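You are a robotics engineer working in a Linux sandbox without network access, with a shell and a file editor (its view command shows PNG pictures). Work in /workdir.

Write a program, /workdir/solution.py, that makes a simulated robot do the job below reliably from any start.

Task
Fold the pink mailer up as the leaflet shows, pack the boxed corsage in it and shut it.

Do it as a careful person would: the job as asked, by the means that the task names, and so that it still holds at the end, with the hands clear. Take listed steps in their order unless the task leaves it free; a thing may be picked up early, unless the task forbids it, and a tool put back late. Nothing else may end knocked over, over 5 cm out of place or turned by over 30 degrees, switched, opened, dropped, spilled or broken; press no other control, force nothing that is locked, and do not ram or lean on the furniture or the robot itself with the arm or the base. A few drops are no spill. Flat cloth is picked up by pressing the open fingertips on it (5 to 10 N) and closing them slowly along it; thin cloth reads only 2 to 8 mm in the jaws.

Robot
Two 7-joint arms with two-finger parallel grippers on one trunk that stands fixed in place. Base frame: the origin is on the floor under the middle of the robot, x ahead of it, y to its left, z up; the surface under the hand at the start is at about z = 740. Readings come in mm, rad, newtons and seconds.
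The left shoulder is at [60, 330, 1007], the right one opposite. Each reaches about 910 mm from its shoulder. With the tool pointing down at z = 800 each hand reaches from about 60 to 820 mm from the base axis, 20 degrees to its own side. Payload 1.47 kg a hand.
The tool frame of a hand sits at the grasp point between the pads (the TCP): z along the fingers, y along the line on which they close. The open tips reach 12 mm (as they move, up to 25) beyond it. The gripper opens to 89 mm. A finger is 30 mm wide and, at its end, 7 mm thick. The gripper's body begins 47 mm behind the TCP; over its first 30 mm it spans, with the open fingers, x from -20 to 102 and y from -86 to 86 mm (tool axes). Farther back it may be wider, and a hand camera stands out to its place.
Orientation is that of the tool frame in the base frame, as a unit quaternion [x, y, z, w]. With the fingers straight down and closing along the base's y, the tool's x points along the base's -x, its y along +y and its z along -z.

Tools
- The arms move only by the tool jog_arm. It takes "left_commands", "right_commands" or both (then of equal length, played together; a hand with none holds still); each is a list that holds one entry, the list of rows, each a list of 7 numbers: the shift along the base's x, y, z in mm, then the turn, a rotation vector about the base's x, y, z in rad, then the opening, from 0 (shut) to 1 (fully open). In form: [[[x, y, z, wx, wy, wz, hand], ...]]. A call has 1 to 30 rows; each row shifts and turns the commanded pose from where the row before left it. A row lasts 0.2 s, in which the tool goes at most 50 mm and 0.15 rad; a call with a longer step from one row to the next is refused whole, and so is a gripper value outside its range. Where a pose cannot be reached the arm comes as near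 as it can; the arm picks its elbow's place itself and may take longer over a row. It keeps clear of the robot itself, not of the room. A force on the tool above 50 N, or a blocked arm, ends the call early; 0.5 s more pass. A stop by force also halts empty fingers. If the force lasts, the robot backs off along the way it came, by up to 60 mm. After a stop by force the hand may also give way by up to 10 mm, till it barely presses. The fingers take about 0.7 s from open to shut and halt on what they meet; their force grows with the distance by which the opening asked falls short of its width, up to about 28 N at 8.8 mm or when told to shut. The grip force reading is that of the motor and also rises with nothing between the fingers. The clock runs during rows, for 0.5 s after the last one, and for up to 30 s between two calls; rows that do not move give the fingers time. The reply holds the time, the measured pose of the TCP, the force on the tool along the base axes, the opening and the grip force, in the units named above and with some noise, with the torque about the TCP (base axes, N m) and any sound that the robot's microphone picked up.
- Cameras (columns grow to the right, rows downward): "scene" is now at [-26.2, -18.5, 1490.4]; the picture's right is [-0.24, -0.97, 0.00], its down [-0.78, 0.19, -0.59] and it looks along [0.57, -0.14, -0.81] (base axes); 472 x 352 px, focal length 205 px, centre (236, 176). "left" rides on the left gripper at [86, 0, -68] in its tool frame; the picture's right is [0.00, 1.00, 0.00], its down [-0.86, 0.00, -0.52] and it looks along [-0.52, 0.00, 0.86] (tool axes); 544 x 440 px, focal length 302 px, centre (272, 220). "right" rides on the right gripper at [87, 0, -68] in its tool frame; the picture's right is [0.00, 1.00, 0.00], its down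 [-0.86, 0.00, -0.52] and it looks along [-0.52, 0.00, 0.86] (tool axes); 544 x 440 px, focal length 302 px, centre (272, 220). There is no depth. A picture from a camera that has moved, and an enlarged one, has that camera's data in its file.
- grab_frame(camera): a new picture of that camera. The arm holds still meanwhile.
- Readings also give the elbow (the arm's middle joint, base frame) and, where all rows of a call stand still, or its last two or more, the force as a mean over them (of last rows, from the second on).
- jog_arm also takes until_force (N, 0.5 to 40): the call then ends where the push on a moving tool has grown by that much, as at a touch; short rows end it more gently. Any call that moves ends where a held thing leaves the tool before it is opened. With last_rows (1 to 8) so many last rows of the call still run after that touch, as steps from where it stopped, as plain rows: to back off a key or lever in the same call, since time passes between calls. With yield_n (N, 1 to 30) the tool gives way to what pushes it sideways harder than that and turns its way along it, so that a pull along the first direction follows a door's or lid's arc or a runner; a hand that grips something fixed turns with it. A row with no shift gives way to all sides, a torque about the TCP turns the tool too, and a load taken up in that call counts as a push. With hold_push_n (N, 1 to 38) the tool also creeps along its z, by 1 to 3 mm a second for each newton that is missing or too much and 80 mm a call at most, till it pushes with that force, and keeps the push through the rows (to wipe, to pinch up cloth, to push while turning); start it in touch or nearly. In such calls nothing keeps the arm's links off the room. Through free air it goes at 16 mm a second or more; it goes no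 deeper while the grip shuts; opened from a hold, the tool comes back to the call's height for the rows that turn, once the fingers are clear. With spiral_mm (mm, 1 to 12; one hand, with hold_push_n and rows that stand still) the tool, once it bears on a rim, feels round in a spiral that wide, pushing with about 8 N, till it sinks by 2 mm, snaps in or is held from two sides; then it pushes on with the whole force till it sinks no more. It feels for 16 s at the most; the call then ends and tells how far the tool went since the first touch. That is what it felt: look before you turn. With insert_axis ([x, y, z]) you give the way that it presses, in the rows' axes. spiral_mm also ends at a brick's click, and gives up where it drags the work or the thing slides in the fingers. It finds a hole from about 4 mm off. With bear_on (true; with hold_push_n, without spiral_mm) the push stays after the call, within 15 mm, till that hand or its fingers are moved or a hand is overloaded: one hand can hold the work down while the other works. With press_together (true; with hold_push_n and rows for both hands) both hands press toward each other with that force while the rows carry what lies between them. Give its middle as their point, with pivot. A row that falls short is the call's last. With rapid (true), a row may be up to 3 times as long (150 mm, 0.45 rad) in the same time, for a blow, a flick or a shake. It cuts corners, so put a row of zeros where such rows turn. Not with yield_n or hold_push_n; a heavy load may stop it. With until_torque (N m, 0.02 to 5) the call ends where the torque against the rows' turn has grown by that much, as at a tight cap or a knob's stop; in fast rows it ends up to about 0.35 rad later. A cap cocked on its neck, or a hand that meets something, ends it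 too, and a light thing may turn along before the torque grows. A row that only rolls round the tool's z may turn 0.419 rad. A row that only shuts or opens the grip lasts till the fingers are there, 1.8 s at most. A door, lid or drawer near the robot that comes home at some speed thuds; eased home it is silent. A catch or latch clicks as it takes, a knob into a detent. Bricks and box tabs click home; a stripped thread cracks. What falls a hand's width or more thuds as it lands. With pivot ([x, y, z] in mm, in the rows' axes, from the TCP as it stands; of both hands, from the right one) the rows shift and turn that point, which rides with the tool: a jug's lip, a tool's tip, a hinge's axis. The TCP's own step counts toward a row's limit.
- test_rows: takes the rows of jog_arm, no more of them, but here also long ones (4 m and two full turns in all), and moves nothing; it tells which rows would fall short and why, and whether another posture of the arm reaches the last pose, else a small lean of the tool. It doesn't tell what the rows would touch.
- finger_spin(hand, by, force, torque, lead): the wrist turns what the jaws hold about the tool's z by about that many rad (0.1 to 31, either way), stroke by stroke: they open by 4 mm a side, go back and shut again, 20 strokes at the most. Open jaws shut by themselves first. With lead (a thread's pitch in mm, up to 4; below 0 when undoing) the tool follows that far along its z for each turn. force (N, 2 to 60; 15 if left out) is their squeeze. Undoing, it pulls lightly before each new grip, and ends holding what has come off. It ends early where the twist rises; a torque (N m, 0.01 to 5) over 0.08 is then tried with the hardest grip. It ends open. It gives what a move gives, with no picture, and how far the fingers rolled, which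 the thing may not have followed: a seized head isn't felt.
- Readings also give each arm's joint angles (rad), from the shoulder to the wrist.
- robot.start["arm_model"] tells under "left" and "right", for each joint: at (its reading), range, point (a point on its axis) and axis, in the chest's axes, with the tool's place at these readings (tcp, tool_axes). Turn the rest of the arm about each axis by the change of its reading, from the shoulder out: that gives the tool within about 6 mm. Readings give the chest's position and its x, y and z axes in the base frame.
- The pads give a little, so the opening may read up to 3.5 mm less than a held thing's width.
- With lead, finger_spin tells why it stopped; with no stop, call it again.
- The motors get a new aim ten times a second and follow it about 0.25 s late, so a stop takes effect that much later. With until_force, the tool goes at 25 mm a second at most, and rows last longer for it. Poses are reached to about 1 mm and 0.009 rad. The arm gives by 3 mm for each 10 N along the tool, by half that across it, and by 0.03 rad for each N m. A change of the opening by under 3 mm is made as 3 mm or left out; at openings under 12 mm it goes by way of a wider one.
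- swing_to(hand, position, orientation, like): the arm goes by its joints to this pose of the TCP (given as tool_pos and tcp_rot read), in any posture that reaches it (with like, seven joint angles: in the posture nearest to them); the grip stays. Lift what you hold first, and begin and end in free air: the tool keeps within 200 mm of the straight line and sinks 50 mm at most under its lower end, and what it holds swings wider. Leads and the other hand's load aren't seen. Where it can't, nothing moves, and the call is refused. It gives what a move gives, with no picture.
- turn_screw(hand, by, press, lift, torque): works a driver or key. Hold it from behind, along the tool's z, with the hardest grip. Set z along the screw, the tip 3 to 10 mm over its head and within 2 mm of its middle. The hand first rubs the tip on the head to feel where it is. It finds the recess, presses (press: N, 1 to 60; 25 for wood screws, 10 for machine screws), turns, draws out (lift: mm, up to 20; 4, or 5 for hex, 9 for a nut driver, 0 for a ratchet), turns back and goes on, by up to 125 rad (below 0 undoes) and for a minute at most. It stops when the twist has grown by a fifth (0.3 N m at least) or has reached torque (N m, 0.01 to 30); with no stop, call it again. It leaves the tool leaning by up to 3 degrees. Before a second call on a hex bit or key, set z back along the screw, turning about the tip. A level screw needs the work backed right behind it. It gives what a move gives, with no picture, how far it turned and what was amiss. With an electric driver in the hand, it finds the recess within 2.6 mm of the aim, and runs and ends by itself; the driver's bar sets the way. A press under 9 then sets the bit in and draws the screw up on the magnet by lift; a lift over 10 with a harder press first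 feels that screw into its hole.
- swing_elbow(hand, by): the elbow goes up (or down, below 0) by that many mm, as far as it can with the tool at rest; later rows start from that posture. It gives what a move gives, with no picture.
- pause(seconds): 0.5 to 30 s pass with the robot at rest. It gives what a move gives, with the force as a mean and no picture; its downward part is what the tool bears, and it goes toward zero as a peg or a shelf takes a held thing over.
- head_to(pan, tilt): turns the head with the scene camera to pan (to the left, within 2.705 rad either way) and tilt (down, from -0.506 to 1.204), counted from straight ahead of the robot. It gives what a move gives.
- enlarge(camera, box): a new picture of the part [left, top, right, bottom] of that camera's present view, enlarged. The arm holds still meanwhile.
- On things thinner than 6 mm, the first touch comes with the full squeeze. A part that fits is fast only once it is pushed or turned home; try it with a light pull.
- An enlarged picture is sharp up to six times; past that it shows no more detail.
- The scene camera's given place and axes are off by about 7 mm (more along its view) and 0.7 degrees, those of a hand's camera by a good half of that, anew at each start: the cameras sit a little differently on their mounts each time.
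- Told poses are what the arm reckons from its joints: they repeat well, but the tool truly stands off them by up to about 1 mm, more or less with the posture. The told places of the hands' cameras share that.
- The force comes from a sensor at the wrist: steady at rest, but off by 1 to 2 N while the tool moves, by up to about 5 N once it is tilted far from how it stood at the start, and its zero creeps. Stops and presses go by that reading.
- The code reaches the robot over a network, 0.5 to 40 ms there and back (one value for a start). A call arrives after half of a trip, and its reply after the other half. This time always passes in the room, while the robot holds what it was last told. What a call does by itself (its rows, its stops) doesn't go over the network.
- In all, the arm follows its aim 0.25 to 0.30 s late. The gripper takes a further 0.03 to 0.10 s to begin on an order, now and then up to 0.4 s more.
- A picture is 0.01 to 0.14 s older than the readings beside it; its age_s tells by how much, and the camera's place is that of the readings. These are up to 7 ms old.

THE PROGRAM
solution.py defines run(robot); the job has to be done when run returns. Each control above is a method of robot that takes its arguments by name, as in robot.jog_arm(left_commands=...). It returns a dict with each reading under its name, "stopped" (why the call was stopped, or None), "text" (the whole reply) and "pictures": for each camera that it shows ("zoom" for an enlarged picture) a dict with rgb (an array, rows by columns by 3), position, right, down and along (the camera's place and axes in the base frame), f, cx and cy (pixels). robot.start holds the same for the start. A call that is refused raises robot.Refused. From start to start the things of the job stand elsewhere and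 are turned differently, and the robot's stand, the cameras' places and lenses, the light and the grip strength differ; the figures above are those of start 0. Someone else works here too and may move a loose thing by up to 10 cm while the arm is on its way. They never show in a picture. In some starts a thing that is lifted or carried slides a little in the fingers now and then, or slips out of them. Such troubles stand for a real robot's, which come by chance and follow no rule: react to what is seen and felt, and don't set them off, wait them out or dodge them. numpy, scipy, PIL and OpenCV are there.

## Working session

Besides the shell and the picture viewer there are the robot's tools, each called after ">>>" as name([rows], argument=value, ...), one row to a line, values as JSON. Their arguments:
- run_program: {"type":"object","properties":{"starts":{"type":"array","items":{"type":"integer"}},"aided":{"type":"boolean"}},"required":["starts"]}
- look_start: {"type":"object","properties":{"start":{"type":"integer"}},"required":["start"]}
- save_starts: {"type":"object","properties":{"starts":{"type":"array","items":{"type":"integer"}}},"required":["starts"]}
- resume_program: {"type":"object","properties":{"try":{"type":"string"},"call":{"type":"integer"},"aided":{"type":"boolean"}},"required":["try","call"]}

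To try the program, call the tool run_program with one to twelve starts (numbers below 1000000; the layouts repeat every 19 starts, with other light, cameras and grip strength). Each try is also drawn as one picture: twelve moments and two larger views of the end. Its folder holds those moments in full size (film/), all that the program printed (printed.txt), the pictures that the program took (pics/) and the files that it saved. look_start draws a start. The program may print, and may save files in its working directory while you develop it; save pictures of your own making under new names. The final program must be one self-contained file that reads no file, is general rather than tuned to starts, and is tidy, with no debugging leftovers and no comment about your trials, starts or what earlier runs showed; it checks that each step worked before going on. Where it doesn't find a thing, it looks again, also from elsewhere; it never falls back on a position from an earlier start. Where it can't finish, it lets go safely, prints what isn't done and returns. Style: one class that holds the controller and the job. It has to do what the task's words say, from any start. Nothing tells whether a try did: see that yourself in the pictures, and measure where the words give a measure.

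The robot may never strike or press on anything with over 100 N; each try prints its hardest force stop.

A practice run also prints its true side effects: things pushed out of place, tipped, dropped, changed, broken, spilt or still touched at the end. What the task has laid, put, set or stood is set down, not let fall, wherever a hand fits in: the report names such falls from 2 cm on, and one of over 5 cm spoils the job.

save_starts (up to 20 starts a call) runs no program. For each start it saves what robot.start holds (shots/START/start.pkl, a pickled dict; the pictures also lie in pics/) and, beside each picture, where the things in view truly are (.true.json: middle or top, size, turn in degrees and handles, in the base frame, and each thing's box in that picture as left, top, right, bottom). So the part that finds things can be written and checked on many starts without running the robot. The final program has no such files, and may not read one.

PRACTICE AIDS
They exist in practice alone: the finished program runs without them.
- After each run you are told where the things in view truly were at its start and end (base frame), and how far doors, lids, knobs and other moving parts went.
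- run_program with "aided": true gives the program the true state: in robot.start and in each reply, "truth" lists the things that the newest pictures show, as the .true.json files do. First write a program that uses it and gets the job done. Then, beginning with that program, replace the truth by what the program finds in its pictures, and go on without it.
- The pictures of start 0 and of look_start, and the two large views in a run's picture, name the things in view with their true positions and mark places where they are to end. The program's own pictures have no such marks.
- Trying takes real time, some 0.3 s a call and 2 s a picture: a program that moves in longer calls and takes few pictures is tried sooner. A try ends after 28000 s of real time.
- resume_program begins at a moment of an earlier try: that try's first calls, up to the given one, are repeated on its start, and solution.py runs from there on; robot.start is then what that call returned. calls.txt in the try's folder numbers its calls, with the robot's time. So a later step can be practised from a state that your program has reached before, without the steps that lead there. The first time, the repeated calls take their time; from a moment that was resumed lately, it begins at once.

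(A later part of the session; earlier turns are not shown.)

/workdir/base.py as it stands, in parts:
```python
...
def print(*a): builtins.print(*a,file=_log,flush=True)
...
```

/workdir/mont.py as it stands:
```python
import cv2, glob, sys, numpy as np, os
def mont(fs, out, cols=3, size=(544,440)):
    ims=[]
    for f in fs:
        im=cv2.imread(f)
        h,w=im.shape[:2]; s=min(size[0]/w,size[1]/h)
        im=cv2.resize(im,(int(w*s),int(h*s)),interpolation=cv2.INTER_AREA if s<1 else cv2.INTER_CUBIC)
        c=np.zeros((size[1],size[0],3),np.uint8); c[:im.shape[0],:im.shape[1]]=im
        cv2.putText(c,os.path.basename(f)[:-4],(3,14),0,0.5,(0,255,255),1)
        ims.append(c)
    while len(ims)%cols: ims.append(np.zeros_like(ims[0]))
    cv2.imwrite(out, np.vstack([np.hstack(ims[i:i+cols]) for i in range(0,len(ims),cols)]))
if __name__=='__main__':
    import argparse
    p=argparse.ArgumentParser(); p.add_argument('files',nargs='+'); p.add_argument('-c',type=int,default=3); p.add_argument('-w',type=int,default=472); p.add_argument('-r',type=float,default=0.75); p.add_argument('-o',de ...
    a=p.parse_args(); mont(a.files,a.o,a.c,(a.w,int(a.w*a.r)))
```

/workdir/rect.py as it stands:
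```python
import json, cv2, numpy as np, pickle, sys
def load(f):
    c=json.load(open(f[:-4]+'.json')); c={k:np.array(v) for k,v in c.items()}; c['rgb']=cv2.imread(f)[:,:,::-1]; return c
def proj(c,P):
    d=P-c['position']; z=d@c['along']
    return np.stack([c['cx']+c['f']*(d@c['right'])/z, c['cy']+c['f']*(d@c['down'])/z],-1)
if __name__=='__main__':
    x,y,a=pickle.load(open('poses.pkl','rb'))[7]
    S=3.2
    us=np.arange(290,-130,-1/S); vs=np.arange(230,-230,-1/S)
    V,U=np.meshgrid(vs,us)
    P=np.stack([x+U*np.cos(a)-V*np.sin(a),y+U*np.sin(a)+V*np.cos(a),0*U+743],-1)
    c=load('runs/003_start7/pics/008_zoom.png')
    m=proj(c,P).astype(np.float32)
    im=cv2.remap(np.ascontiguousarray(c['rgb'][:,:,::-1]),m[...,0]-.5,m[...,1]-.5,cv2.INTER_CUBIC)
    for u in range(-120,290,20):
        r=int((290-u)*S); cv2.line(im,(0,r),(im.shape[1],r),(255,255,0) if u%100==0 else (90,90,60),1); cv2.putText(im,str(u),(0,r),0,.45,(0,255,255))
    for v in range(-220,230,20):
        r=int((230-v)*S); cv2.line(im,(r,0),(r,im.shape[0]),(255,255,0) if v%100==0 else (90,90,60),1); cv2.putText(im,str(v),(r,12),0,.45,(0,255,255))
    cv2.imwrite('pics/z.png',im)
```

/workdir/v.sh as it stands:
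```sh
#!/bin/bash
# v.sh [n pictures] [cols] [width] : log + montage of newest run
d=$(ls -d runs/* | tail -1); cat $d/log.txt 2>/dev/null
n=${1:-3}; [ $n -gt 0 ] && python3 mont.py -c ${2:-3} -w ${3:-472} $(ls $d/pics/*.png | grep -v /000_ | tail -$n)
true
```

View /workdir/pics/z.png

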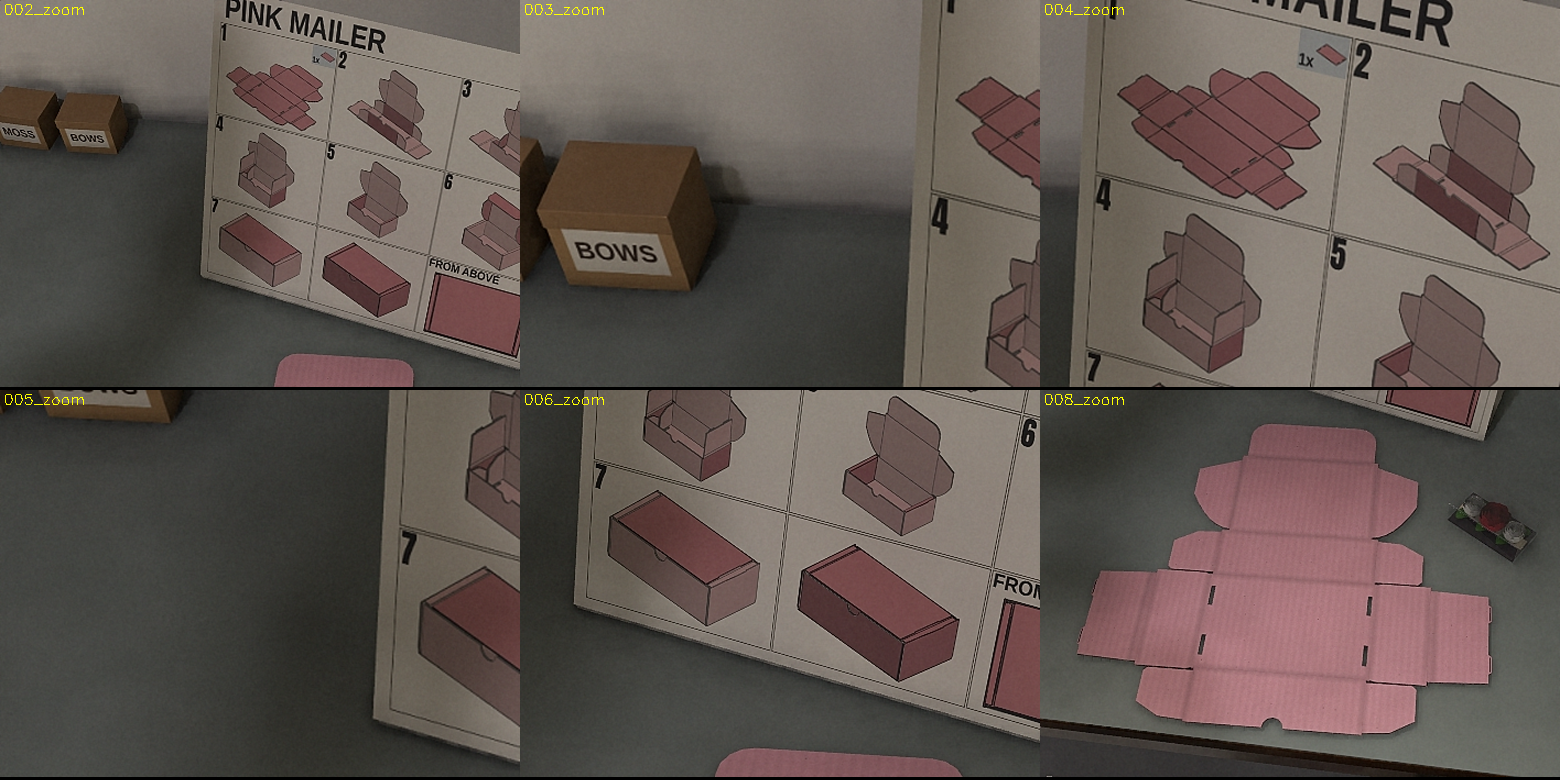

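```bash
cd /workdir && cut -c1-150 runs/012_start4/log.txt | head -40; head -30 runs/012_start4/calls.txt | cut -c1-150; python3 - <<'E'
import pickle,numpy as np
s=pickle.load(open('shots/4/start.pkl','rb')); print(s.keys()); print(s['arm_model']['left'])
E
```

```text
hold l:[35.3 29.1  3.5] F[-10.3   7.1  35.8]  | box [ 0.3 -0.3  1. ] y-88.0 t0
table [-126.   -31.3    0.2] [0.2 0.2 0.2] [-9.8  6.5 35.3]  | box [ 1.3 -0.4  1. ] y-88.0 t0
th40 [-94.1 -29.9  37. ] [-0.1  0.2  0.1] [-9.3  6.1 35. ]  | box [0. 0. 1.] y-88.0 t0
table [-125.2  -30.4    0.3] [ 0.2  0.1 -0.1] [-8.5  5.9 34.6]  | box [0. 0. 1.] y-88.0 t0
OFF right [-6.   0.  -1.4] 0.018 []
th40 [-97.6 -30.3  36.7] [-9.1 -3.   2. ] [-3.4  3.9 33.7] fw=38.5 | box [ 4.  -1.1  1. ] y-87.0 t0
off [-124.8  -29.6   30.2] [-0.1  0.1  0.1] [-4.1  4.2 34.1] fw=13.8 | box [0. 0. 1.] y-87.0 t0
under [-110.7  -29.5    1.9] [-4.2 -0.9  0.8] [-3.9  4.  34. ] fw=13.7 | box [0. 0. 1.] y-87.0 t0
OFF right [-8.5 -0.5 -1.8] 0.02 []
under [-107.   -30.7    6.1] [-13.4  -3.1   2.8] [-2.1  4.4 34.9] fw=17.9 | box [ 2.  -0.1  1. ] y-87.0 t0
th30 [-99.8 -30.8  20.9] [-6.  -1.1  0.1] [-1.6  4.2 35.2] fw=34.3 | box [ 2.  -0.1  1. ] y-87.0 t0
OFF right [-5.2  0.3 -0.4] 0.01 []
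   back [-106.8  -29.7    3.7] [-8.  -1.6  2.3] [-1.4  3.9 34.9] fw=17.2 | box [ 2.  -0.1  1. ] y-87.0 t0
th45 [-91.4 -29.8  29.2] [-2.7 -0.1 -2.5] [-1.4  4.  35.1] fw=46.5 | box [ 2.  -0.1  1. ] y-87.0 t0
   back [-103.1  -29.1    4.1] [-3.   0.4  0.8] [-1.9  4.1 35.5] fw=23.6 | box [ 2.  -0.1  1. ] y-87.0 t0
th60 [-80.3 -29.7  38.8] [-2.6  0.  -2.6] [-1.3  3.8 35. ] fw=60.3 | box [ 2.  -0.1  1. ] y-86.0 t0
   back [-100.9  -29.5    3.9] [0.  0.1 0.1] [-1.1  3.6 34.8] fw=28.6 | box [ 2.  -0.1  1. ] y-86.0 t0
th75 [-69.9 -29.6  43.5] [-2.7 -0.5 -2. ] [-1.1  3.7 34.8] fw=71.3 | box [ 2.  -0.1  1. ] y-86.0 t0
   back [-101.5  -30.     3.5] [ 0.4  0.3 -0.4] [-1.1  3.5 34.8] fw=34.8 | box [ 2.  -0.1  1. ] y-86.0 t0
th90 [-59.  -29.7  46.4] [-3.5 -0.2 -0.2] [-0.8  3.5 34.7] fw=84.6 | box [ 2.  -0.1  1. ] y-86.0 t0
   back [-99.  -29.2  14.5] [ 0.1 -0.  -0.1] [-0.8  3.4 34.8] fw=42.0 | box [ 2.  -0.1  1. ] y-86.0 t0
STOP stopped in row 5 (left hand): the force on the tool passed its limit at 50 N (the readings are from after the 
OFF right [-8.4 -2.6 -6.9] 0.051 []
th90 [-67.3 -33.   39.2] [ -7.6 -10.2  -1.6] [ 5.3  6.2 10.2] bw=4.7 fw=85.4 lbe=0.6 lid=2.4 rbe=2.5 riw=1.1 rlw=2.8 row=0.5 rwt=1.2 | box [-104.9   2
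OFF right [ 3.2  4.1 13.2] 0.021 []
   back [-97.8 -26.3  17.2] [  0.7 -10.1  25. ] [-1.1  0.7  4. ] fw=91.0 lbe=0.6 rbe=1.2 rlw=1.3 | box [-137.7   29.2    1. ] y3.0 t0
OFF right [-11.2   5.   -4.2] 0.063 []
th105 [-57.9 -24.1  40.8] [-8.5 -1.5 -1.7] [6.8 1.6 7.4] bw=-0.7 fw=89.5 lbe=0.5 rbe=1.2 riw=2.1 rlw=1.3 row=-0.5 rwt=8.2 | box [-106.6   29.6   29. ]
OFF right [3.3 5.2 5.7] 0.021 []
   back [-96.3 -24.9  17.7] [ 5.3 -1.4  6.2] [-2.5 -0.2  4.8] fw=90.2 lbe=0.5 rbe=1.3 rlw=1.4 | box [-136.6   31.2    1. ] y3.0 t0
OFF right [-9.8  6.  -3.4] 0.058 []
th120 [-45.4 -23.1  37.5] [-8.1 -0.6 -1.8] [6.5 1.1 7.3] fw=90.1 lbe=0.5 rbe=1.4 riw=1.6 rlw=1.4 row=2.6 rwt=6.8 | box [-94.5  31.   27. ] y7.0 t10
OFF right [4.1 5.1 4.6] 0.026 []
   back [-91.3 -25.1  27.7] [6.9 0.2 1.3] [-2.6  0.2  4.5] fw=90.2 lbe=0.5 rbe=2.1 rlw=1.4 row=2.6 rwt=2.7 | box [-134.6   31.1   14. ] y3.0 t6
OFF right [-10.4   7.    0. ] 0.055 []
th135 [-35.8 -21.9  34.4] [-10.4  -1.3   3.3] [6.1 1.  7.1] fw=90.3 lbe=0.5 rbe=1.6 riw=1.5 rlw=1.4 row=2.6 rwt=6.1 | box [-85.5  31.5  22. ] y7.0 t9
OFF right [1.2 4.3 1.2] 0.017 []
   back [-87.8 -25.8  33.6] [ 5.7  0.3 -1.1] [-2.2  0.2  4.8] bw=-0.5 fw=90.5 lbe=0.5 rbe=1.4 rfe=0.6 riw=1.9 rlw=1.4 row=2.1 rwt=4.2 | box [-132.6   
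OFF right [-8.3  7.9  0.4] 0.05 []
th150 [-26.2 -21.1  25.7] [-6.6  0.3  2.3] [3.8 0.5 5.1] fw=90.3 lbe=0.5 rbe=2.2 rfe=0.5 riw=1.3 rlw=1.4 row=2.6 rwt=2.3 | box [-74.4  32.9  12. ] y7.
1 2.8 s jog_arm
2 3.7 s jog_arm
3 6.2 s jog_arm
4 8.0 s jog_arm
5 8.7 s jog_arm
6 10.7 s jog_arm
7 12.8 s jog_arm
8 12.8 s grab_frame
9 13.6 s jog_arm
10 14.3 s jog_arm
11 16.2 s jog_arm
12 18.4 s jog_arm
13 18.4 s grab_frame
14 19.7 s jog_arm
15 21.9 s jog_arm
16 23.1 s jog_arm
17 24.8 s jog_arm
18 26.6 s jog_arm
19 29.3 s jog_arm
20 31.6 s jog_arm
21 35.0 s jog_arm
22 37.9 s jog_arm
23 41.9 s jog_arm
24 45.6 s jog_arm
25 50.1 s jog_arm
26 53.6 s jog_arm
27 53.6 s grab_frame
28 55.0 s jog_arm
29 60.6 s jog_arm
30 64.7 s jog_arm
dict_keys(['stopped', 'text', 'clock', 'left_tool_pos', 'left_tcp_rot', 'left_contact_force', 'left_wrist_torque', 'left_opening', 'left_grip_force', 'left_joint angles', 'left_elbow', 'right_tool_pos', 'right_tcp_rot', 'right_contact_force', 'right_wrist_torque', 'right_opening', 'right_grip_force', 'right_joint angles', 'right_elbow', 'chest position', 'chest axes', 'head pan, tilt', 'pictures', 'arm_model'])
{'at': [1.35088, -0.64019, -0.81053, 2.22407, -0.45623, 1.40866, -2.41065], 'range': [[-3.05433, 3.05433], [-2.02458, 2.05949], [-3.05433, 3.05433], [-0.05236, 3.15905], [-3.05433, 3.05433], [-1.65806, 3.10669], [-3.05433, 3.05433]], 'point': [[60.0, 330.0, 0.0], [60.0, 330.0, 0.0], [21.8, 500.8, 235.0], [65.3, 480.8, 256.6], [348.5, 273.7, 270.3], [348.5, 273.7, 270.3], [405.4, 223.1, 173.4]], 'axis': [[0.0, 0.0, -1.0], [0.9759, 0.2181, 0.0], [0.1303, -0.5829, -0.802], [0.5457, 0.7175, -0.4329], [-0.7365, 0.657, 0.1606], [0.666, 0.746, 0.0022], [-0.002, -0.0011, 1.0]], 'slides': [False, False, False, False, False, False, False], 'tcp': [405.7, 223.3, 23.6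], 'tool_axes': [[-1.0, -0.0021, -0.002], [-0.0022, 1.0, 0.0011], [0.002, 0.0011, -1.0]]}
```

```bash
cd /workdir && cat room.py; python3 - <<'E'
import json,pickle,numpy as np
P=pickle.load(open('poses.pkl','rb'))
for i in range(19):
    t={}
    for c in ['scene','left','right']:
        for x in json.load(open(f'shots/{i}/pics/000_{c}.true.json'))['things']: t[x['name']]=x
    o=[(n,x.get('centre'),x.get('yaw')) for n,x in t.items() if 'pink' not in n]
    print(i,np.round(P[i][:2]),round(np.degrees(P[i][2])),o)
E
```

```text
import pickle, json, numpy as np, cv2
from rect import proj
ims=[]
for i in range(19):
    s=pickle.load(open(f'shots/{i}/start.pkl','rb')); c=s['pictures']['scene']
    S=0.33
    xs=np.arange(1100,100,-1/S); ys=np.arange(550,-850,-1/S)
    Y,X=np.meshgrid(ys,xs)
    m=proj(c,np.stack([X,Y,0*X+740],-1)).astype(np.float32)
    im=cv2.remap(np.ascontiguousarray(c['rgb'][:,:,::-1]),m[...,0]-.5,m[...,1]-.5,cv2.INTER_LINEAR)
    im=np.clip(im*(110/np.median(im)),0,255).astype(np.uint8)
    for u in range(200,1100,200):
        r=int((1100-u)*S); im[r,::4]=(255,255,0); cv2.putText(im,str(u),(0,r),0,.35,(0,255,255))
    for v in range(-800,550,200):
        r=int((550-v)*S); im[::4,r]=(255,255,0); cv2.putText(im,str(v),(r,12),0,.35,(0,255,255))
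    cv2.putText(im,str(i),(10,40),0,.8,(0,0,255),2)
    ims.append(im)
ims.append(0*im)
cv2.imwrite('pics/z.png',np.vstack([np.hstack(ims[i*4:i*4+4]) for i in range(5)]))
0 [456. -21.] -31 [('boxed corsage', [683.0, -283.0, 757.0], 43.0)]
1 [421.  32.] 37 [('boxed corsage', [538.0, -266.0, 757.0], 90.0)]
2 [451.  28.] 31 [('boxed corsage', [577.0, -295.0, 757.0], 108.0)]
3 [344.  89.] -7 [('boxed corsage', [502.0, -124.0, 757.0], 157.0)]
4 [467.  86.] 3 [('boxed corsage', [622.0, -156.0, 757.0], -15.0)]
5 [426. 211.] 19 [('boxed corsage', [498.0, -137.0, 757.0], -13.0)]
6 [358.  -1.] 25 [('boxed corsage', [480.0, -274.0, 757.0], 47.0)]
7 [315. 138.] 3 [('boxed corsage', [470.0, -75.0, 757.0], -123.0), ('mailer leaflet', [738.0, 122.0, 873.0], -104.0)]
8 [320. 156.] -25 [('boxed corsage', [490.0, -100.0, 757.0], -52.0)]
9 [390.  40.] -29 [('boxed corsage', [541.0, -298.0, 757.0], -149.0)]
10 [292.  52.] -8 [('boxed corsage', [477.0, -224.0, 757.0], 97.0), ('mailer leaflet', [759.0, 112.0, 873.0], -74.0)]
11 [393. 168.] 38 [('boxed corsage', [565.0, -144.0, 757.0], 178.0), ('mailer leaflet', [809.0, 23.0, 873.0], -109.0)]
12 [428.  40.] 9 [('boxed corsage', [613.0, -209.0, 757.0], 120.0)]
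13 [405.  44.] 14 [('boxed corsage', [503.0, -268.0, 757.0], -170.0)]
14 [440. -24.] 21 [('boxed corsage', [650.0, -208.0, 757.0], -139.0)]
15 [362. 100.] 37 [('boxed corsage', [578.0, -127.0, 757.0], -17.0)]
16 [471.  84.] -11 [('boxed corsage', [611.0, -300.0, 757.0], -19.0)]
17 [473. 172.] -16 [('boxed corsage', [587.0, -150.0, 757.0], -60.0)]
18 [345. 194.] 39 [('boxed corsage', [436.0, -190.0, 757.0], 82.0)]
```

```bash
cd /workdir && python3 room.py
```

```text
(no output)
```

View /workdir/pics/z.png

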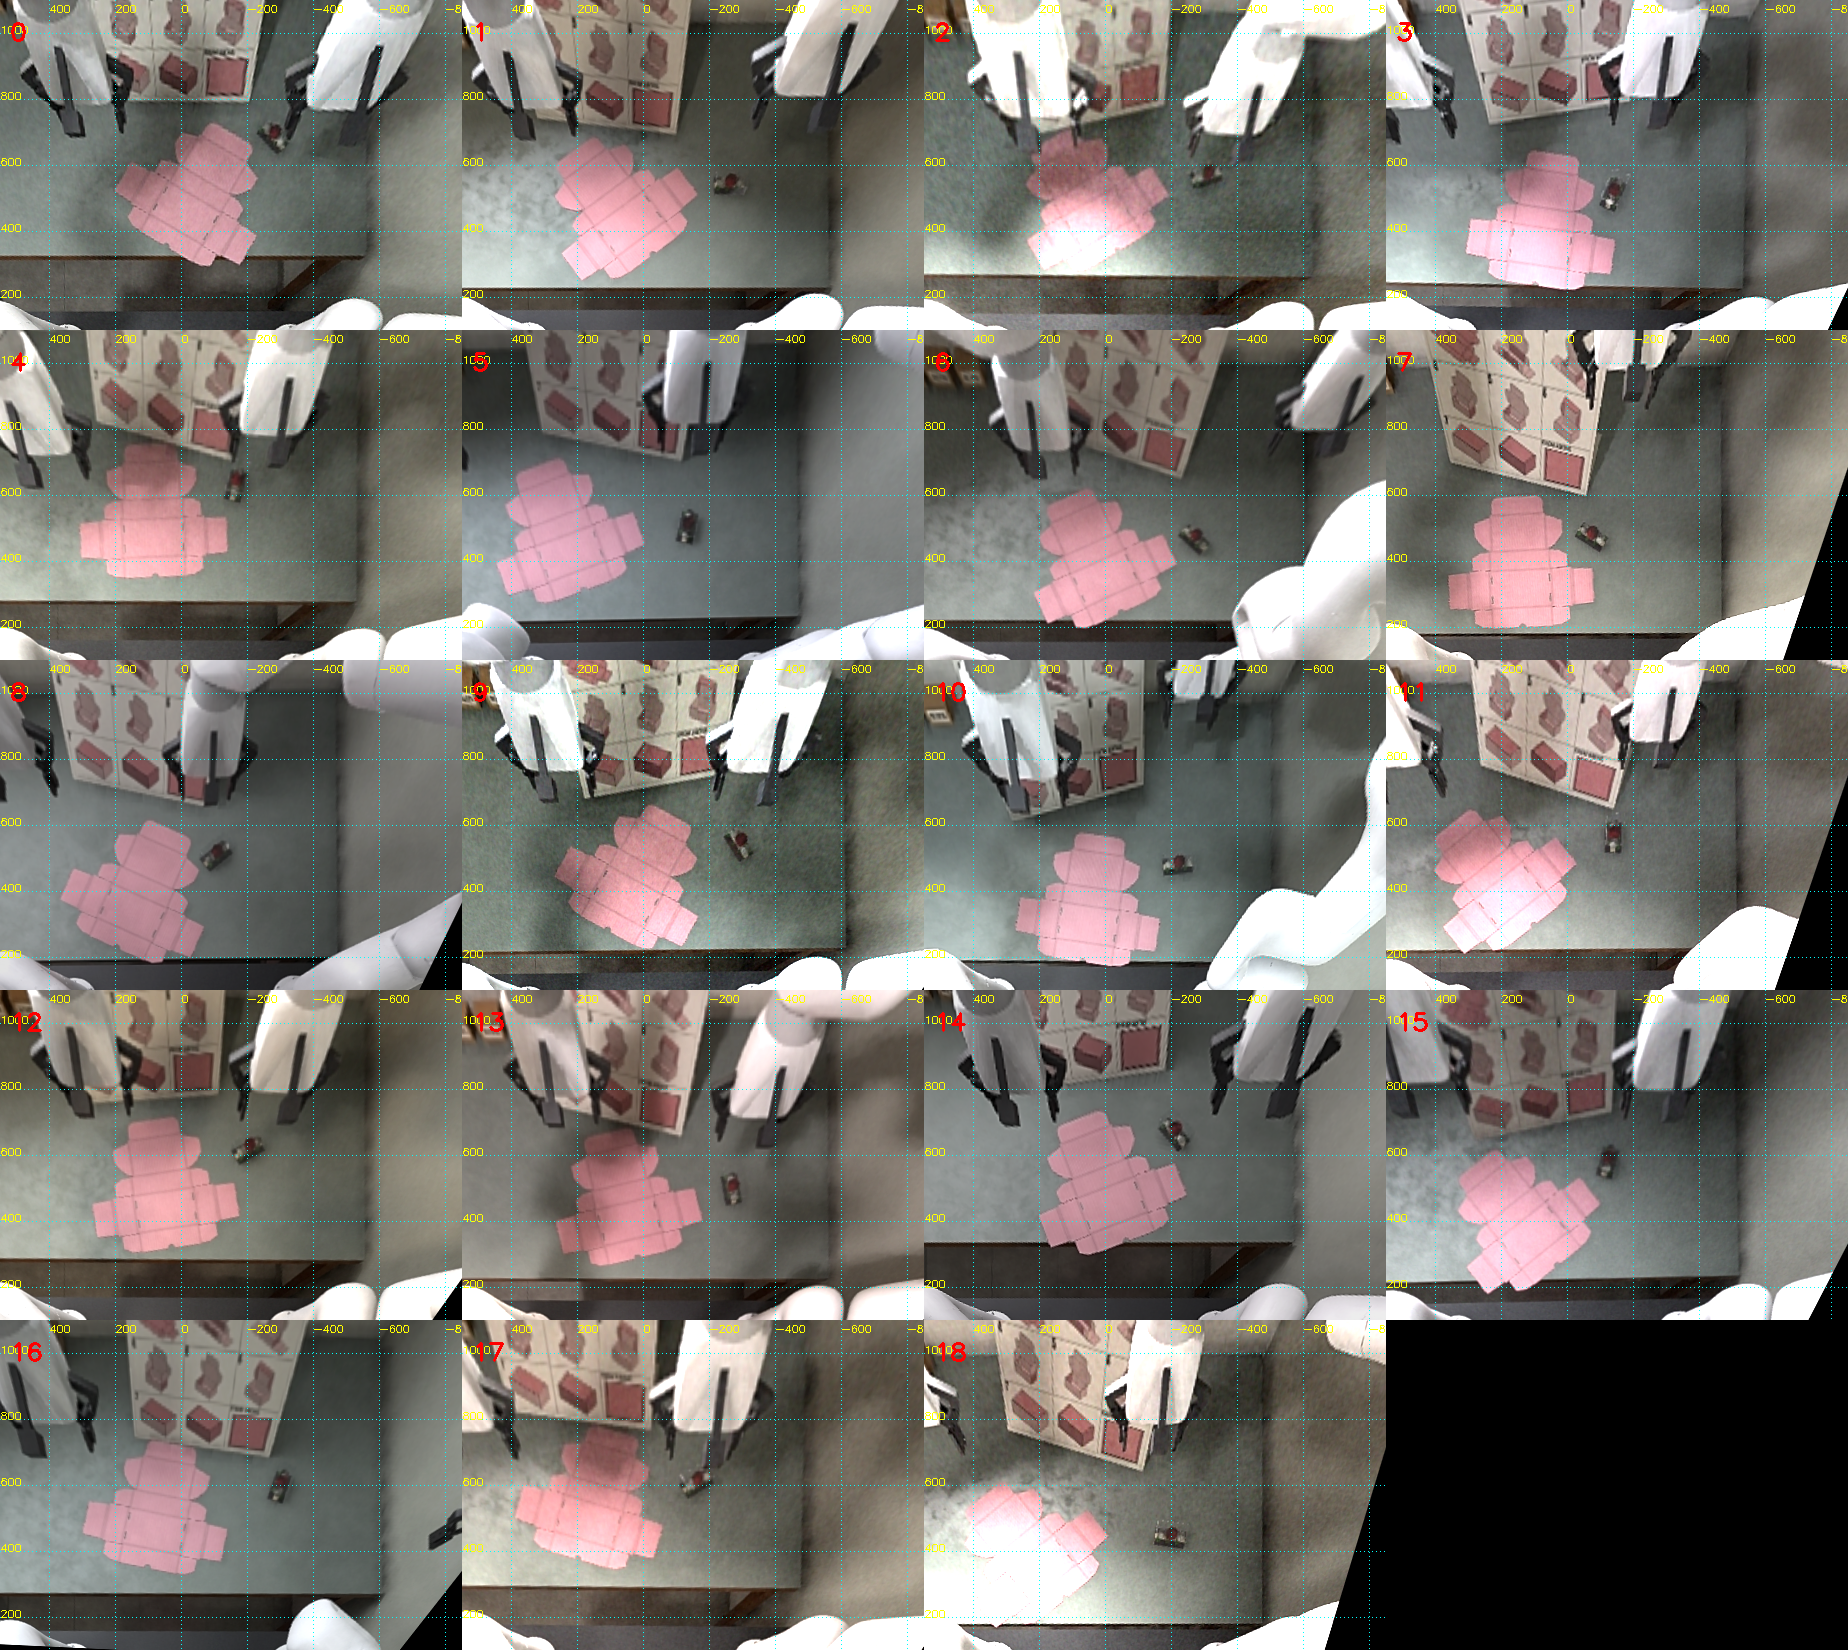

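```bash
cd /workdir
cat > core.py <<'E'
import numpy as np
import cv2
from scipy.spatial.transform import Rotation

LEFT, RIGHT = 1, -1
NAME = {LEFT: 'left', RIGHT: 'right'}
DOWN = np.diag([-1.0, 1.0, -1.0])
FULL = 89.0

CARD = 3.0
HALF_U, HALF_V = 56.5, 93.2
WALL = 59.0
EAR_V = 89.9


def vec(*x):
    return np.array(x, float)


def rot(axis, degrees):
    return Rotation.from_euler(axis, degrees, degrees=True).as_matrix()


def cos(degrees):
    return np.cos(np.radians(degrees))


def sin(degrees):
    return np.sin(np.radians(degrees))


def hand(side, lean=0.0, yaw=0.0, pitch=0.0, swing=0.0):
    """Tool axes in the mailer's frame: fingers down, turned by yaw, then the wrist leant out to
    its own side, pitched toward the robot and swung round the vertical toward the robot."""
    return rot('z', side * swing) @ rot('y', -pitch) @ rot('x', -side * lean) @ rot('z', side * yaw) @ DOWN


def reach(width):
    """How far the fingertips stand beyond the TCP at this opening."""
    return np.sqrt(55.0 ** 2 - (width / 2 - 9) ** 2) - 30


class Trouble(Exception):
    """A step that could not be finished."""


class MailerJob:
    def __init__(self, robot):
        self.robot = robot
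        self.reading = robot.start
        self.aim, self.width = {}, {}
        for side in NAME:
            self.aim[side] = self.measured(side)
            self.width[side] = float(self.reading[NAME[side] + '_opening'])
        self.origin, self.axes = vec(0, 0, 740), np.eye(3)

    # ------------------------------------------------------------------ motion

    def call(self, tool, **arguments):
        reply = getattr(self.robot, tool)(**arguments)
        if 'left_tool_pos' in reply:
            self.reading = reply
        return reply

    def measured(self, side):
        name = NAME[side]
        return vec(*self.reading[name + '_tool_pos']), Rotation.from_quat(self.reading[name + '_tcp_rot']).as_matrix()

    def force(self, side):
        return self.axes.T @ vec(*self.reading[NAME[side] + '_contact_force'])

    def world(self, point):
        return self.origin + np.asarray(point, float) @ self.axes.T

    def local(self, point):
        return (np.asarray(point, float) - self.origin) @ self.axes

    def tip(self, side):
        position, axes = self.measured(side)
        return self.local(position + axes[:, 2] * reach(self.reading[NAME[side] + '_opening']))

    def at(self, point, axes, width=0.0, toward=None):
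        """The way point that puts the middle between the fingertips on a point of the mailer's frame,
        or, with toward, the inner edge of the fingertip that lies in that direction."""
        offset = vec(0, 0, reach(width))
        if toward is not None:
            offset[1] = width / 2 * np.sign(axes[:, 1] @ toward)
        return self.world(point - axes @ offset), self.axes @ axes, width

    def rows(self, side, way, step, turn):
        (position, axes), rows = self.aim[side], []
        for goal, goal_axes, width in way:
            shift = goal - position
            spin = Rotation.from_matrix(goal_axes @ axes.T).as_rotvec()
            count = max(1, int(np.ceil(max(np.linalg.norm(shift) / step, np.linalg.norm(spin) / turn))))
            rows += [[*map(float, shift / count), *map(float, spin / count), float(np.clip(width / FULL, 0, 1))]] * count
            position, axes = goal, goal_axes
        return rows

    def move(self, ways, step=45.0, turn=0.145, **options):
        """Plays lists of way points (position, axes, opening), one list for each hand that moves."""
        rows = {side: self.rows(side, way, step, turn) for side, way in ways.items()}
        count = max(map(len, rows.values()))
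        for side, way in ways.items():
            rows[side] += [[0.0] * 6 + rows[side][-1][6:]] * (count - len(rows[side]))
            self.aim[side], self.width[side] = way[-1][:2], way[-1][2]
        for first in range(0, count, 30):
            commands = {NAME[side] + '_commands': [part[first:first + 30]] for side, part in rows.items()}
            stopped = self.call('jog_arm', **commands, **options)['stopped']
            if stopped:
                break
        if stopped or options:
            for side in ways:
                self.aim[side] = self.measured(side)
        return stopped

    def go(self, side, *way, **options):
        return self.move({side: list(way)}, **options)

    def here(self, side, shift=(0, 0, 0), width=None):
        position, axes = self.aim[side]
        return position + self.axes @ vec(*shift), axes, self.width[side] if width is None else width

    def settle(self, side):
        self.aim[side] = self.measured(side)

    def wait(self, seconds):
        self.call('pause', seconds=seconds)

    # ------------------------------------------------------------------ holding

    def hold(self, side, u, v, push=25.0, lean=35.0):
        """Bears on the card with the shut fingers while the other hand works."""
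        axes = hand(side, lean)
        spot = vec(u, v, CARD + 7 * sin(lean))
        self.go(side, self.at(spot + vec(0, side * 40, 90), axes), self.at(spot + vec(0, 0, 12), axes),
                self.at(spot + vec(0, 0, 2), axes))
        self.go(side, *[self.here(side)] * 8, hold_push_n=push, bear_on=True, insert_axis=[0, 0, -1])

    def let_up(self, side):
        self.go(side, self.here(side, (0, 0, 25)), self.here(side, (0, side * 40, 100)))
        self.settle(side)

    # ------------------------------------------------------------------ folding

    def front_wall(self):
        v, axes = -50.0, hand(RIGHT, yaw=90, pitch=3)
        front = vec(-1, 0, 0)

        def pad(u, z, axes=axes):
            return self.at(vec(u, v, z), axes, FULL, front)

        edge = -HALF_U - WALL
        self.go(RIGHT, pad(edge - 8, 60), pad(edge - 8, 8))
        self.go(RIGHT, pad(edge - 6, 0))
        way = [pad(edge + lead, 0) for lead in (-2, 5, 10, 10)]
        for angle, lead in ((10, 10), (20, 10), (30, 10), (40, 9), (50, 8), (60, 6)):
            way.append(pad(-HALF_U - 58 * cos(angle) + lead, min(58 * sin(angle), 46)))
        way += [pad(-72, 46), pad(-62, 46)]
        self.go(RIGHT, *way)
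        self.note('front up', RIGHT)
        way = []
        for angle in range(90, 141, 10):
            axes = hand(RIGHT, yaw=90, pitch=3, lean=min(25, (angle - 80) * 0.8))
            way.append(pad(-HALF_U - 46 * cos(angle) - 1.5 * sin(angle), 1.5 + 46 * sin(angle) - 1.5 * cos(angle) + 6 * (angle > 100), axes))
        self.go(RIGHT, *way)
        self.note('front over', RIGHT)
        self.wait(7)
        self.go(RIGHT, *way[-2::-1], pad(-80, 55), pad(-90, 120))
        self.note('front done', RIGHT)

    def back_wall(self):
        v, axes = 30.0, hand(RIGHT, yaw=90, pitch=-3)
        back, length = vec(1, 0, 0), 221.5

        def pad(angle, radius, lead=0.0, z=0.0):
            return self.at(vec(HALF_U + radius * cos(angle) - lead, v, radius * sin(angle) + z), axes, FULL, back)

        self.go(RIGHT, pad(0, length + 8, z=100), pad(0, length + 8, z=8))
        self.go(RIGHT, pad(0, length + 6))
        way = [pad(0, length, lead) for lead in (-2, 4, 7, 7)]
        way += [pad(angle, length - 7) for angle in (3, 8, 15, 25, 35, 45, 55)]
        way += [pad(65, length - 12), pad(75, length - 18), pad(85, length - 22)]
        self.go(RIGHT, *way)
        self.note('back up', RIGHT)
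        way = [pad(angle, length - 25) for angle in range(95, 146, 10)]
        self.go(RIGHT, *way)
        self.note('back over', RIGHT)
        self.wait(7)
        self.go(RIGHT, *way[-2::-1], pad(85, length - 22), pad(75, length - 15), pad(75, length + 40))
        self.note('back done', RIGHT)
E
cat > dev.py <<'E'

import builtins, json, time
np.set_printoptions(precision=1, suppress=True, linewidth=200)
_log = open('log.txt', 'w')
def log(*a): builtins.print(*a, file=_log, flush=True)

class Dev(MailerJob):
    def __init__(s, robot, n=0):
        s.n = n; s.truth = {}; s.fresh = set(); s.t0 = time.time()
        s.take(robot.start)
        MailerJob.__init__(s, robot)
        s.true_pose()
    def take(s, r):
        if r.get('truth'): s.fresh = set()
        for t in r.get('truth') or []: s.truth[t['name']] = t; s.fresh.add(t['name'])
    def call(s, tool, **kw):
        s.n += 1
        r = MailerJob.call(s, tool, **kw); s.take(r)
        if r.get('stopped') and 'as much as was asked' not in r['stopped']: log('STOP', s.n, r['stopped'][:120])
        return r
    def move(s, ways, **kw):
        st = MailerJob.move(s, ways, **kw)
        for h in ways:
            p, R = s.measured(h); e = p - s.aim[h][0]; er = Rotation.from_matrix(R @ s.aim[h][1].T).magnitude()
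            if np.linalg.norm(e) > 5 or er > 0.05:
                log('OFF', s.n, NAME[h], s.axes.T @ e, round(er, 3), s.force(h), [l[:200] for l in s.reading['text'].split('\n') if l.split(':')[0] not in s.reading and 'truth' not in l[:30]][:2])
        return st
    def true_fit(s):
        M = {'pink mailer': ('centre', (0, 0)), 'pink mailer front wall': ('pivot', (-56.5, 0)), 'pink mailer back wall': ('pivot', (56.5, 0)),
             'pink mailer left outer wall': ('pivot', (0, 93.2)), 'pink mailer right outer wall': ('pivot', (0, -93.2))}
        P = [(q, s.truth[n][k][:2]) for n, (k, q) in M.items() if n in s.fresh]
        if len(P) < 3: return None
        a, b = np.array([p[0] for p in P], float), np.array([p[1] for p in P], float)
        H = (a - a.mean(0)).T @ (b - b.mean(0)); ang = np.degrees(np.arctan2(H[0, 1] - H[1, 0], H[0, 0] + H[1, 1]))
        R = rot('z', ang); return vec(*(b.mean(0) - R[:2, :2] @ a.mean(0)), 740), ang
    def true_pose(s):
        f = s.true_fit()
        if f: s.origin, s.axes = f[0], rot('z', f[1])
    def angles(s):
        return {(''.join(w[0] for w in n.split()[2:]) if n != 'pink mailer lid' else 'lid'): round(t['now']) for n, t in s.truth.items() if 'now' in t and n in s.fresh}
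    def note(s, tag, *hs):
        f = s.true_fit(); m = s.truth.get('pink mailer', {})
        box = f"d{s.local(f[0])[:2]} {f[1] - np.degrees(np.arctan2(s.axes[1, 0], s.axes[0, 0])):.1f}" if f else '?'
        if m.get('tilt'): box += f" TILT{m['tilt']}"
        log(f"[{s.n} {s.reading['clock']:.0f}s] {tag}", *[f"{NAME[h][0]}{s.tip(h)} F{s.force(h)} w{s.reading[NAME[h] + '_opening']:.0f}" for h in hs],
            ' '.join(f'{k}={v}' for k, v in sorted(s.angles().items()) if abs(v) > 1), '|', box, s.reading.get('sound') or '')
    def pic(s, c): return s.call('grab_frame', camera=c)['pictures'][c]
    def zoom(s, p=(0, 0, 30), half=55):
        if not hasattr(s, 'sc'): s.sc = s.robot.start['pictures']['scene'] if 'scene' in (s.robot.start.get('pictures') or {}) else s.pic('scene')
        c = s.sc; d = s.world(p) - c['position']; z = d @ c['along']; x = c['cx'] + c['f'] * (d @ c['right']) / z; y = c['cy'] + c['f'] * (d @ c['down']) / z
        return s.call('enlarge', camera='scene', box=[int(x - half), int(y - half * .75), int(x + half), int(y + half * .75)])
    def arms(s):
        for h in NAME: log('   ', NAME[h], 'elbow', vec(*s.reading[NAME[h] + '_elbow']), 'q', np.degrees(s.reading[NAME[h] + '_joint angles']).round())
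E
cat > mk2.sh <<'E'
#!/bin/bash
cat core.py dev.py "$@" > solution.py; python3 -m py_compile solution.py
E
chmod +x mk2.sh
cat > t1.py <<'E'
def run(robot):
    j=Dev(robot); j.note('start')
    j.move({LEFT:[j.at(vec(35,100,130),hand(LEFT,35))], RIGHT:[j.at(vec(-75,-90,150),hand(RIGHT,yaw=90),FULL)]})
    j.hold(LEFT,35,55,35); j.note('hold',LEFT); j.arms()
    j.front_wall()
    j.let_up(LEFT); j.note('up',LEFT); j.true_pose()
    j.hold(LEFT,0,130,35,45); j.note('hold',LEFT); j.arms()
    j.back_wall(); j.arms()
    j.let_up(LEFT); j.note('up',LEFT)
    j.zoom()
E
./mk2.sh t1.py
```

```text
(no output)
```

>>> run_program(starts=[3], aided=true)

```text
start 3: the program ran to its end; ended at 49 s after 20 calls; force stops 0; side effects: none; picture: runs/015_start3/film.png
truly, at the start (base frame, mm): pink mailer middle [344.0, 89.0, 741.0], turned -97.0 degrees; boxed corsage middle [502.0, -124.0, 757.0], turned 157.0 degrees; pink mailer inside top [348.0, 88.0, 743.0], turned -97.0 degrees; pink mailer right back ear middle [413.0, -36.0, 741.0], turned to 0.0 degrees (shut 90.0, open 0.0); pink mailer right lid wing middle [501.0, -35.0, 741.0], turned to 0.0 degrees (shut 90.0, open 0.0); pink mailer right inner wall middle [320.0, -98.0, 741.0], turned to 0.0 degrees (shut 90.0, open 0.0); pink mailer right wall top middle [324.0, -66.0, 741.0], turned to 0.0 degrees (shut 90.0, open 0.0); pink mailer right outer wall middle [328.0, -33.0, 741.0], turned to -0.0 degrees (shut 90.0, open 0.0); pink mailer left inner wall middle [367.0, 275.0, 741.0], turned to 0.0 degrees (shut 90.0, open 0.0); pink mailer left wall top middle [363.0, 243.0, 741.0], turned to 0.0 degrees (shut 90.0, open 0.0); pink mailer left outer wall middle [359.0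, 211.0, 741.0], turned to -0.0 degrees (shut 90.0, open 0.0); pink mailer left back ear middle [442.0, 192.0, 741.0], turned to 0.0 degrees (shut 90.0, open 0.0); pink mailer left front ear middle [274.0, 213.0, 741.0], turned to -0.0 degrees (shut 90.0, open 0.0); pink mailer lid middle [513.0, 67.0, 741.0], turned to -0.0 degrees (shut 90.0, open 0.0); pink mailer back wall middle [429.0, 78.0, 741.0], turned to -0.0 degrees (shut 90.0, open 0.0); pink mailer left lid wing middle [527.0, 170.0, 741.0], turned to 0.0 degrees (shut 90.0, open 0.0)
truly, at the end (base frame, mm): pink mailer middle [347.0, 87.0, 742.0], turned -96.0 degrees; boxed corsage middle [502.0, -124.0, 757.0], turned 157.0 degrees; pink mailer inside top [351.0, 86.0, 743.0], turned -96.0 degrees; pink mailer left inner wall middle [367.0, 274.0, 742.0], turned to -0.0 degrees (shut 90.0, open 0.0); pink mailer left wall top middle [364.0, 242.0, 742.0], turned to 1.2 degrees (shut 90.0, open 0.0); pink mailer left outer wall middle [360.0, 209.0, 741.0], turned to -0.0 degrees (shut 90.0, open 0.0); pink mailer left front ear middle [275.0, 210.0, 742.0], turned to 0.5 degrees (shut 90.0, open 0.0); pink mailer left back ear middle [443.0, 192.0, 742.0], turned to 0.2 degrees (shut 90.0, open 0.0); pink mailer left lid wing middle [528.0, 172.0, 746.0], turned to -0.0 degrees (shut 90.0, open 0.0); pink mailer front wall middle [262.0, 96.0, 742.0], turned to 0.2 degrees (shut 90.0, open 0.0); pink mailer back wall middle [433.0, 78.0, 741.0], turned to -0.0 degrees (shut 90.0, open 0.0); pink mailer lid middle [517.0, 69.0, 746.0], turned to 4.9 degrees (shut 90.0, open 0.0); pink mailer right back ear middle [419.0, -37.0, 741.0], turned to -0.0 degrees (shut 90.0, open 0.0); pink mailer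 tuck flap middle [597.0, 60.0, 753.0], turned to 0.4 degrees (shut 90.0, open 0.0); pink mailer right lid wing middle [507.0, -34.0, 746.0], turned to -0.0 degrees (shut 90.0, open 0.0); pink mailer right outer wall middle [334.0, -36.0, 742.0], turned to -0.0 degrees (shut 90.0, open 0.0)
truly, parts that move: pink mailer right back ear turns from 90 (shut) to 0 (open) degrees: 0 at the start, 0 to 0 on the way, -0 at the end; pink mailer right lid wing turns from 90 (shut) to 0 (open) degrees: 0 at the start, 0 to 0 on the way, -0 at the end; pink mailer right inner wall turns from 90 (shut) to 0 (open) degrees: 0 at the start, 0 to 0 on the way, -0 at the end; pink mailer right wall top turns from 90 (shut) to 0 (open) degrees: 0 at the start, 0 to 0 on the way, 0 at the end; pink mailer right outer wall turns from 90 (shut) to 0 (open) degrees: -0 at the start, -0 to 0.2 on the way, -0 at the end; pink mailer left inner wall turns from 90 (shut) to 0 (open) degrees: 0 at the start, 0 to 0 on the way, -0 at the end; pink mailer left wall top turns from 90 (shut) to 0 (open) degrees: 0 at the start, 0 to 1.9 on the way, 1.2 at the end; pink mailer left outer wall turns from 90 (shut) to 0 (open) degrees: -0 at the start, -0.2 to 0.1 on the way, -0 at the end
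```

```bash
cd /workdir && ./v.sh 0
```

```text
[0 0s] start  | d[0. 0.] 0.0 
[3 6s] hold l[34.6 55.   4.2] F[-8.3  4.5 33.9] w0  | d[0.3 0.1] -0.3 
    left elbow [ 182.9  528.  1193. ] q [ 110.  -47. -111.  153.  -30.   18. -164.]
    right elbow [  51. -322. 1304.] q [ 46. -10.  14. 139.   3.  51. -26.]
[6 12s] front up r[-17.8 -49.5  47.8] F[ 0.  -0.1  0. ] w89  | d[ 5.2 -1.1] 1.9 
[7 13s] front over r[ 23.  -49.5  39.8] F[ 0.   0.  -0.1] w89  | d[ 5.2 -1.1] 1.9 
[9 23s] front done r[-46.  -51.2 121.9] F[ 0.2 -0.4  0. ] w89  | d[ 5.2 -1.1] 1.9 
OFF 10 left [  0.2   0.5 -11.5] 0.007 [ 0.2  0.1 -0.6] []
[10 24s] up l[34.8 95.6 92.6] F[ 0.2  0.1 -0.6] w0  | d[ 5.  -1.1] 1.9 
[12 28s] hold l[ -1.  129.    6.3] F[-8.5  5.7 36. ] w0 lwt=2 | d[0.2 0. ] -0.0 
    left elbow [  46.8  623.  1058.1] q [  78.  -77. -110.  153.  -55.   44. -162.]
    right elbow [  90.9 -281.  1298.9] q [ 44.   1.  15. 132.  -4.  45. -21.]
[15 36s] back up r[ 30.8  30.1 199.4] F[ 0.2 -0.1  0.1] w89 lid=5 lwt=2 | d[-1.3 -1.1] -0.7 
[16 38s] back over r[-148.3   30.7  114.6] F[ 0.2 -0.1  0.1] w89 lid=5 lwt=2 | d[-1.3 -1.1] -0.7 
[18 48s] back done r[ 80.5  30.  254.1] F[ 0.2  0.3 -0.5] w89 lid=5 lwt=2 | d[-1.1 -1.1] -0.7 
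    left elbow [  48.1  622.9 1057. ] q [  78.  -77. -110.  153.  -55.   44. -162.]
    right elbow [ 175.9 -222.2 1259.1] q [ 39.  22.  13.  82.  -2.  78. -34.]
OFF 19 left [  0.6   1.  -12.5] 0.011 [-0.2  0.8 -0.5] []
[19 49s] up l[ -0.5 170.1  93.7] F[-0.2  0.8 -0.5] w0 lid=5 | d[-1.6 -0.5] -0.8 
```

```bash
cd /workdir && python3 - <<'E'
s=open('core.py').read()
a=s.index("    def hold(self"); b=s.index("    def let_up")
s=s[:a]+'''    def hold(self, side, u, v, push=25.0, lean=35.0, pull=(0, 0)):
        """Bears on the card with the shut fingers while the other hand works."""
        axes = hand(side, lean)
        spot = vec(u, v, CARD + 7 * sin(lean))
        self.go(side, self.at(spot + vec(0, side * 40, 90), axes), self.at(spot + vec(0, 0, 12), axes),
                self.at(spot + vec(0, 0, 1), axes))
        shift = vec(-0.24, side * 0.13, 0) * push + vec(*pull, 0)
        way = [self.here(side, shift * part) for part in (0, 0, 0.2, 0.45, 0.7, 0.9, 1, 1, 1)]
        self.go(side, *way, hold_push_n=push, bear_on=True, insert_axis=[0, 0, -1])

'''+s[b:]
a=s.index("    def front_wall")
s=s[:a]+'''    def flick(self, side, edge, outward, radius, angle, squeeze, tilt=2.0):
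        """Raises a flap that lies flat: a pad presses on its edge and takes it up by friction."""
        outward = vec(*outward, 0)
        along_u = abs(outward[0]) > 0.5
        axes = Rotation.from_rotvec(np.radians(tilt) * np.cross([0, 0, 1], outward)).as_matrix() @ hand(side, yaw=90 * along_u)

        def pad(out, z):
            return self.at(vec(*edge, z) + outward * out, axes, FULL, outward)

        self.go(side, pad(7, 70), pad(7, 12), pad(7, 4))
        self.go(side, pad(7, -4), step=1, until_force=2)
        position, _ = self.measured(side)
        floor = position[2] - pad(7, 0)[0][2]
        self.note(f'floor {floor:.1f}', side)
        free = self.force(side) @ outward
        lead = squeeze * 0.8
        self.go(side, pad(0, floor), pad(-lead / 2, floor), pad(-lead, floor), pad(-lead, floor))
        self.note('pressed', side, -side)
        lead += np.clip(squeeze - (self.force(side) @ outward - free), -4, 6)
        way = [pad(-lead, floor)] * 2
        for part in (0.15, 0.45, 0.75, 1):
            way.append(pad(-lead * (1 - 0.3 * part) - radius * (1 - cos(angle * part)), floor + radius * sin(angle * part)))
        self.go(side, *way)
        self.note(f'flicked {lead:.1f}', side, -side)
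        top = radius * sin(angle)
        self.go(side, pad(15, top), pad(15, top + 40))
        self.note('released')
'''
open('core.py','w').write(s)
E
cat > t1.py <<'E'
def run(robot):
    j=Dev(robot); j.note('start')
    k=0 if j.origin[0]<400 else 1
    j.move({LEFT:[j.at(vec(35,100,130),hand(LEFT,35))], RIGHT:[j.at(vec(-75,-90,150),hand(RIGHT,yaw=90),FULL)]})
    j.hold(LEFT,35,25,35,pull=(-4,0)); j.note('hold',LEFT)
    j.flick(RIGHT,(-115.3,-30),(-1,0),58,40,[13,9][k])
    j.go(RIGHT,j.at(vec(-80,-170,130),hand(RIGHT,yaw=90),FULL),j.at(vec(0,-180,130),hand(RIGHT),FULL)); j.true_pose()
    j.flick(RIGHT,(0,-216.5),(0,-1),61,60,[7,4][k])
    if k==0:
        j.go(RIGHT,j.at(vec(200,-100,130),hand(RIGHT,yaw=90),FULL)); j.true_pose()
        j.flick(RIGHT,(278,0),(1,0),162,25,6)
    j.let_up(LEFT); j.note('up',LEFT)
E
./mk2.sh t1.py
```

```text
(no output)
```

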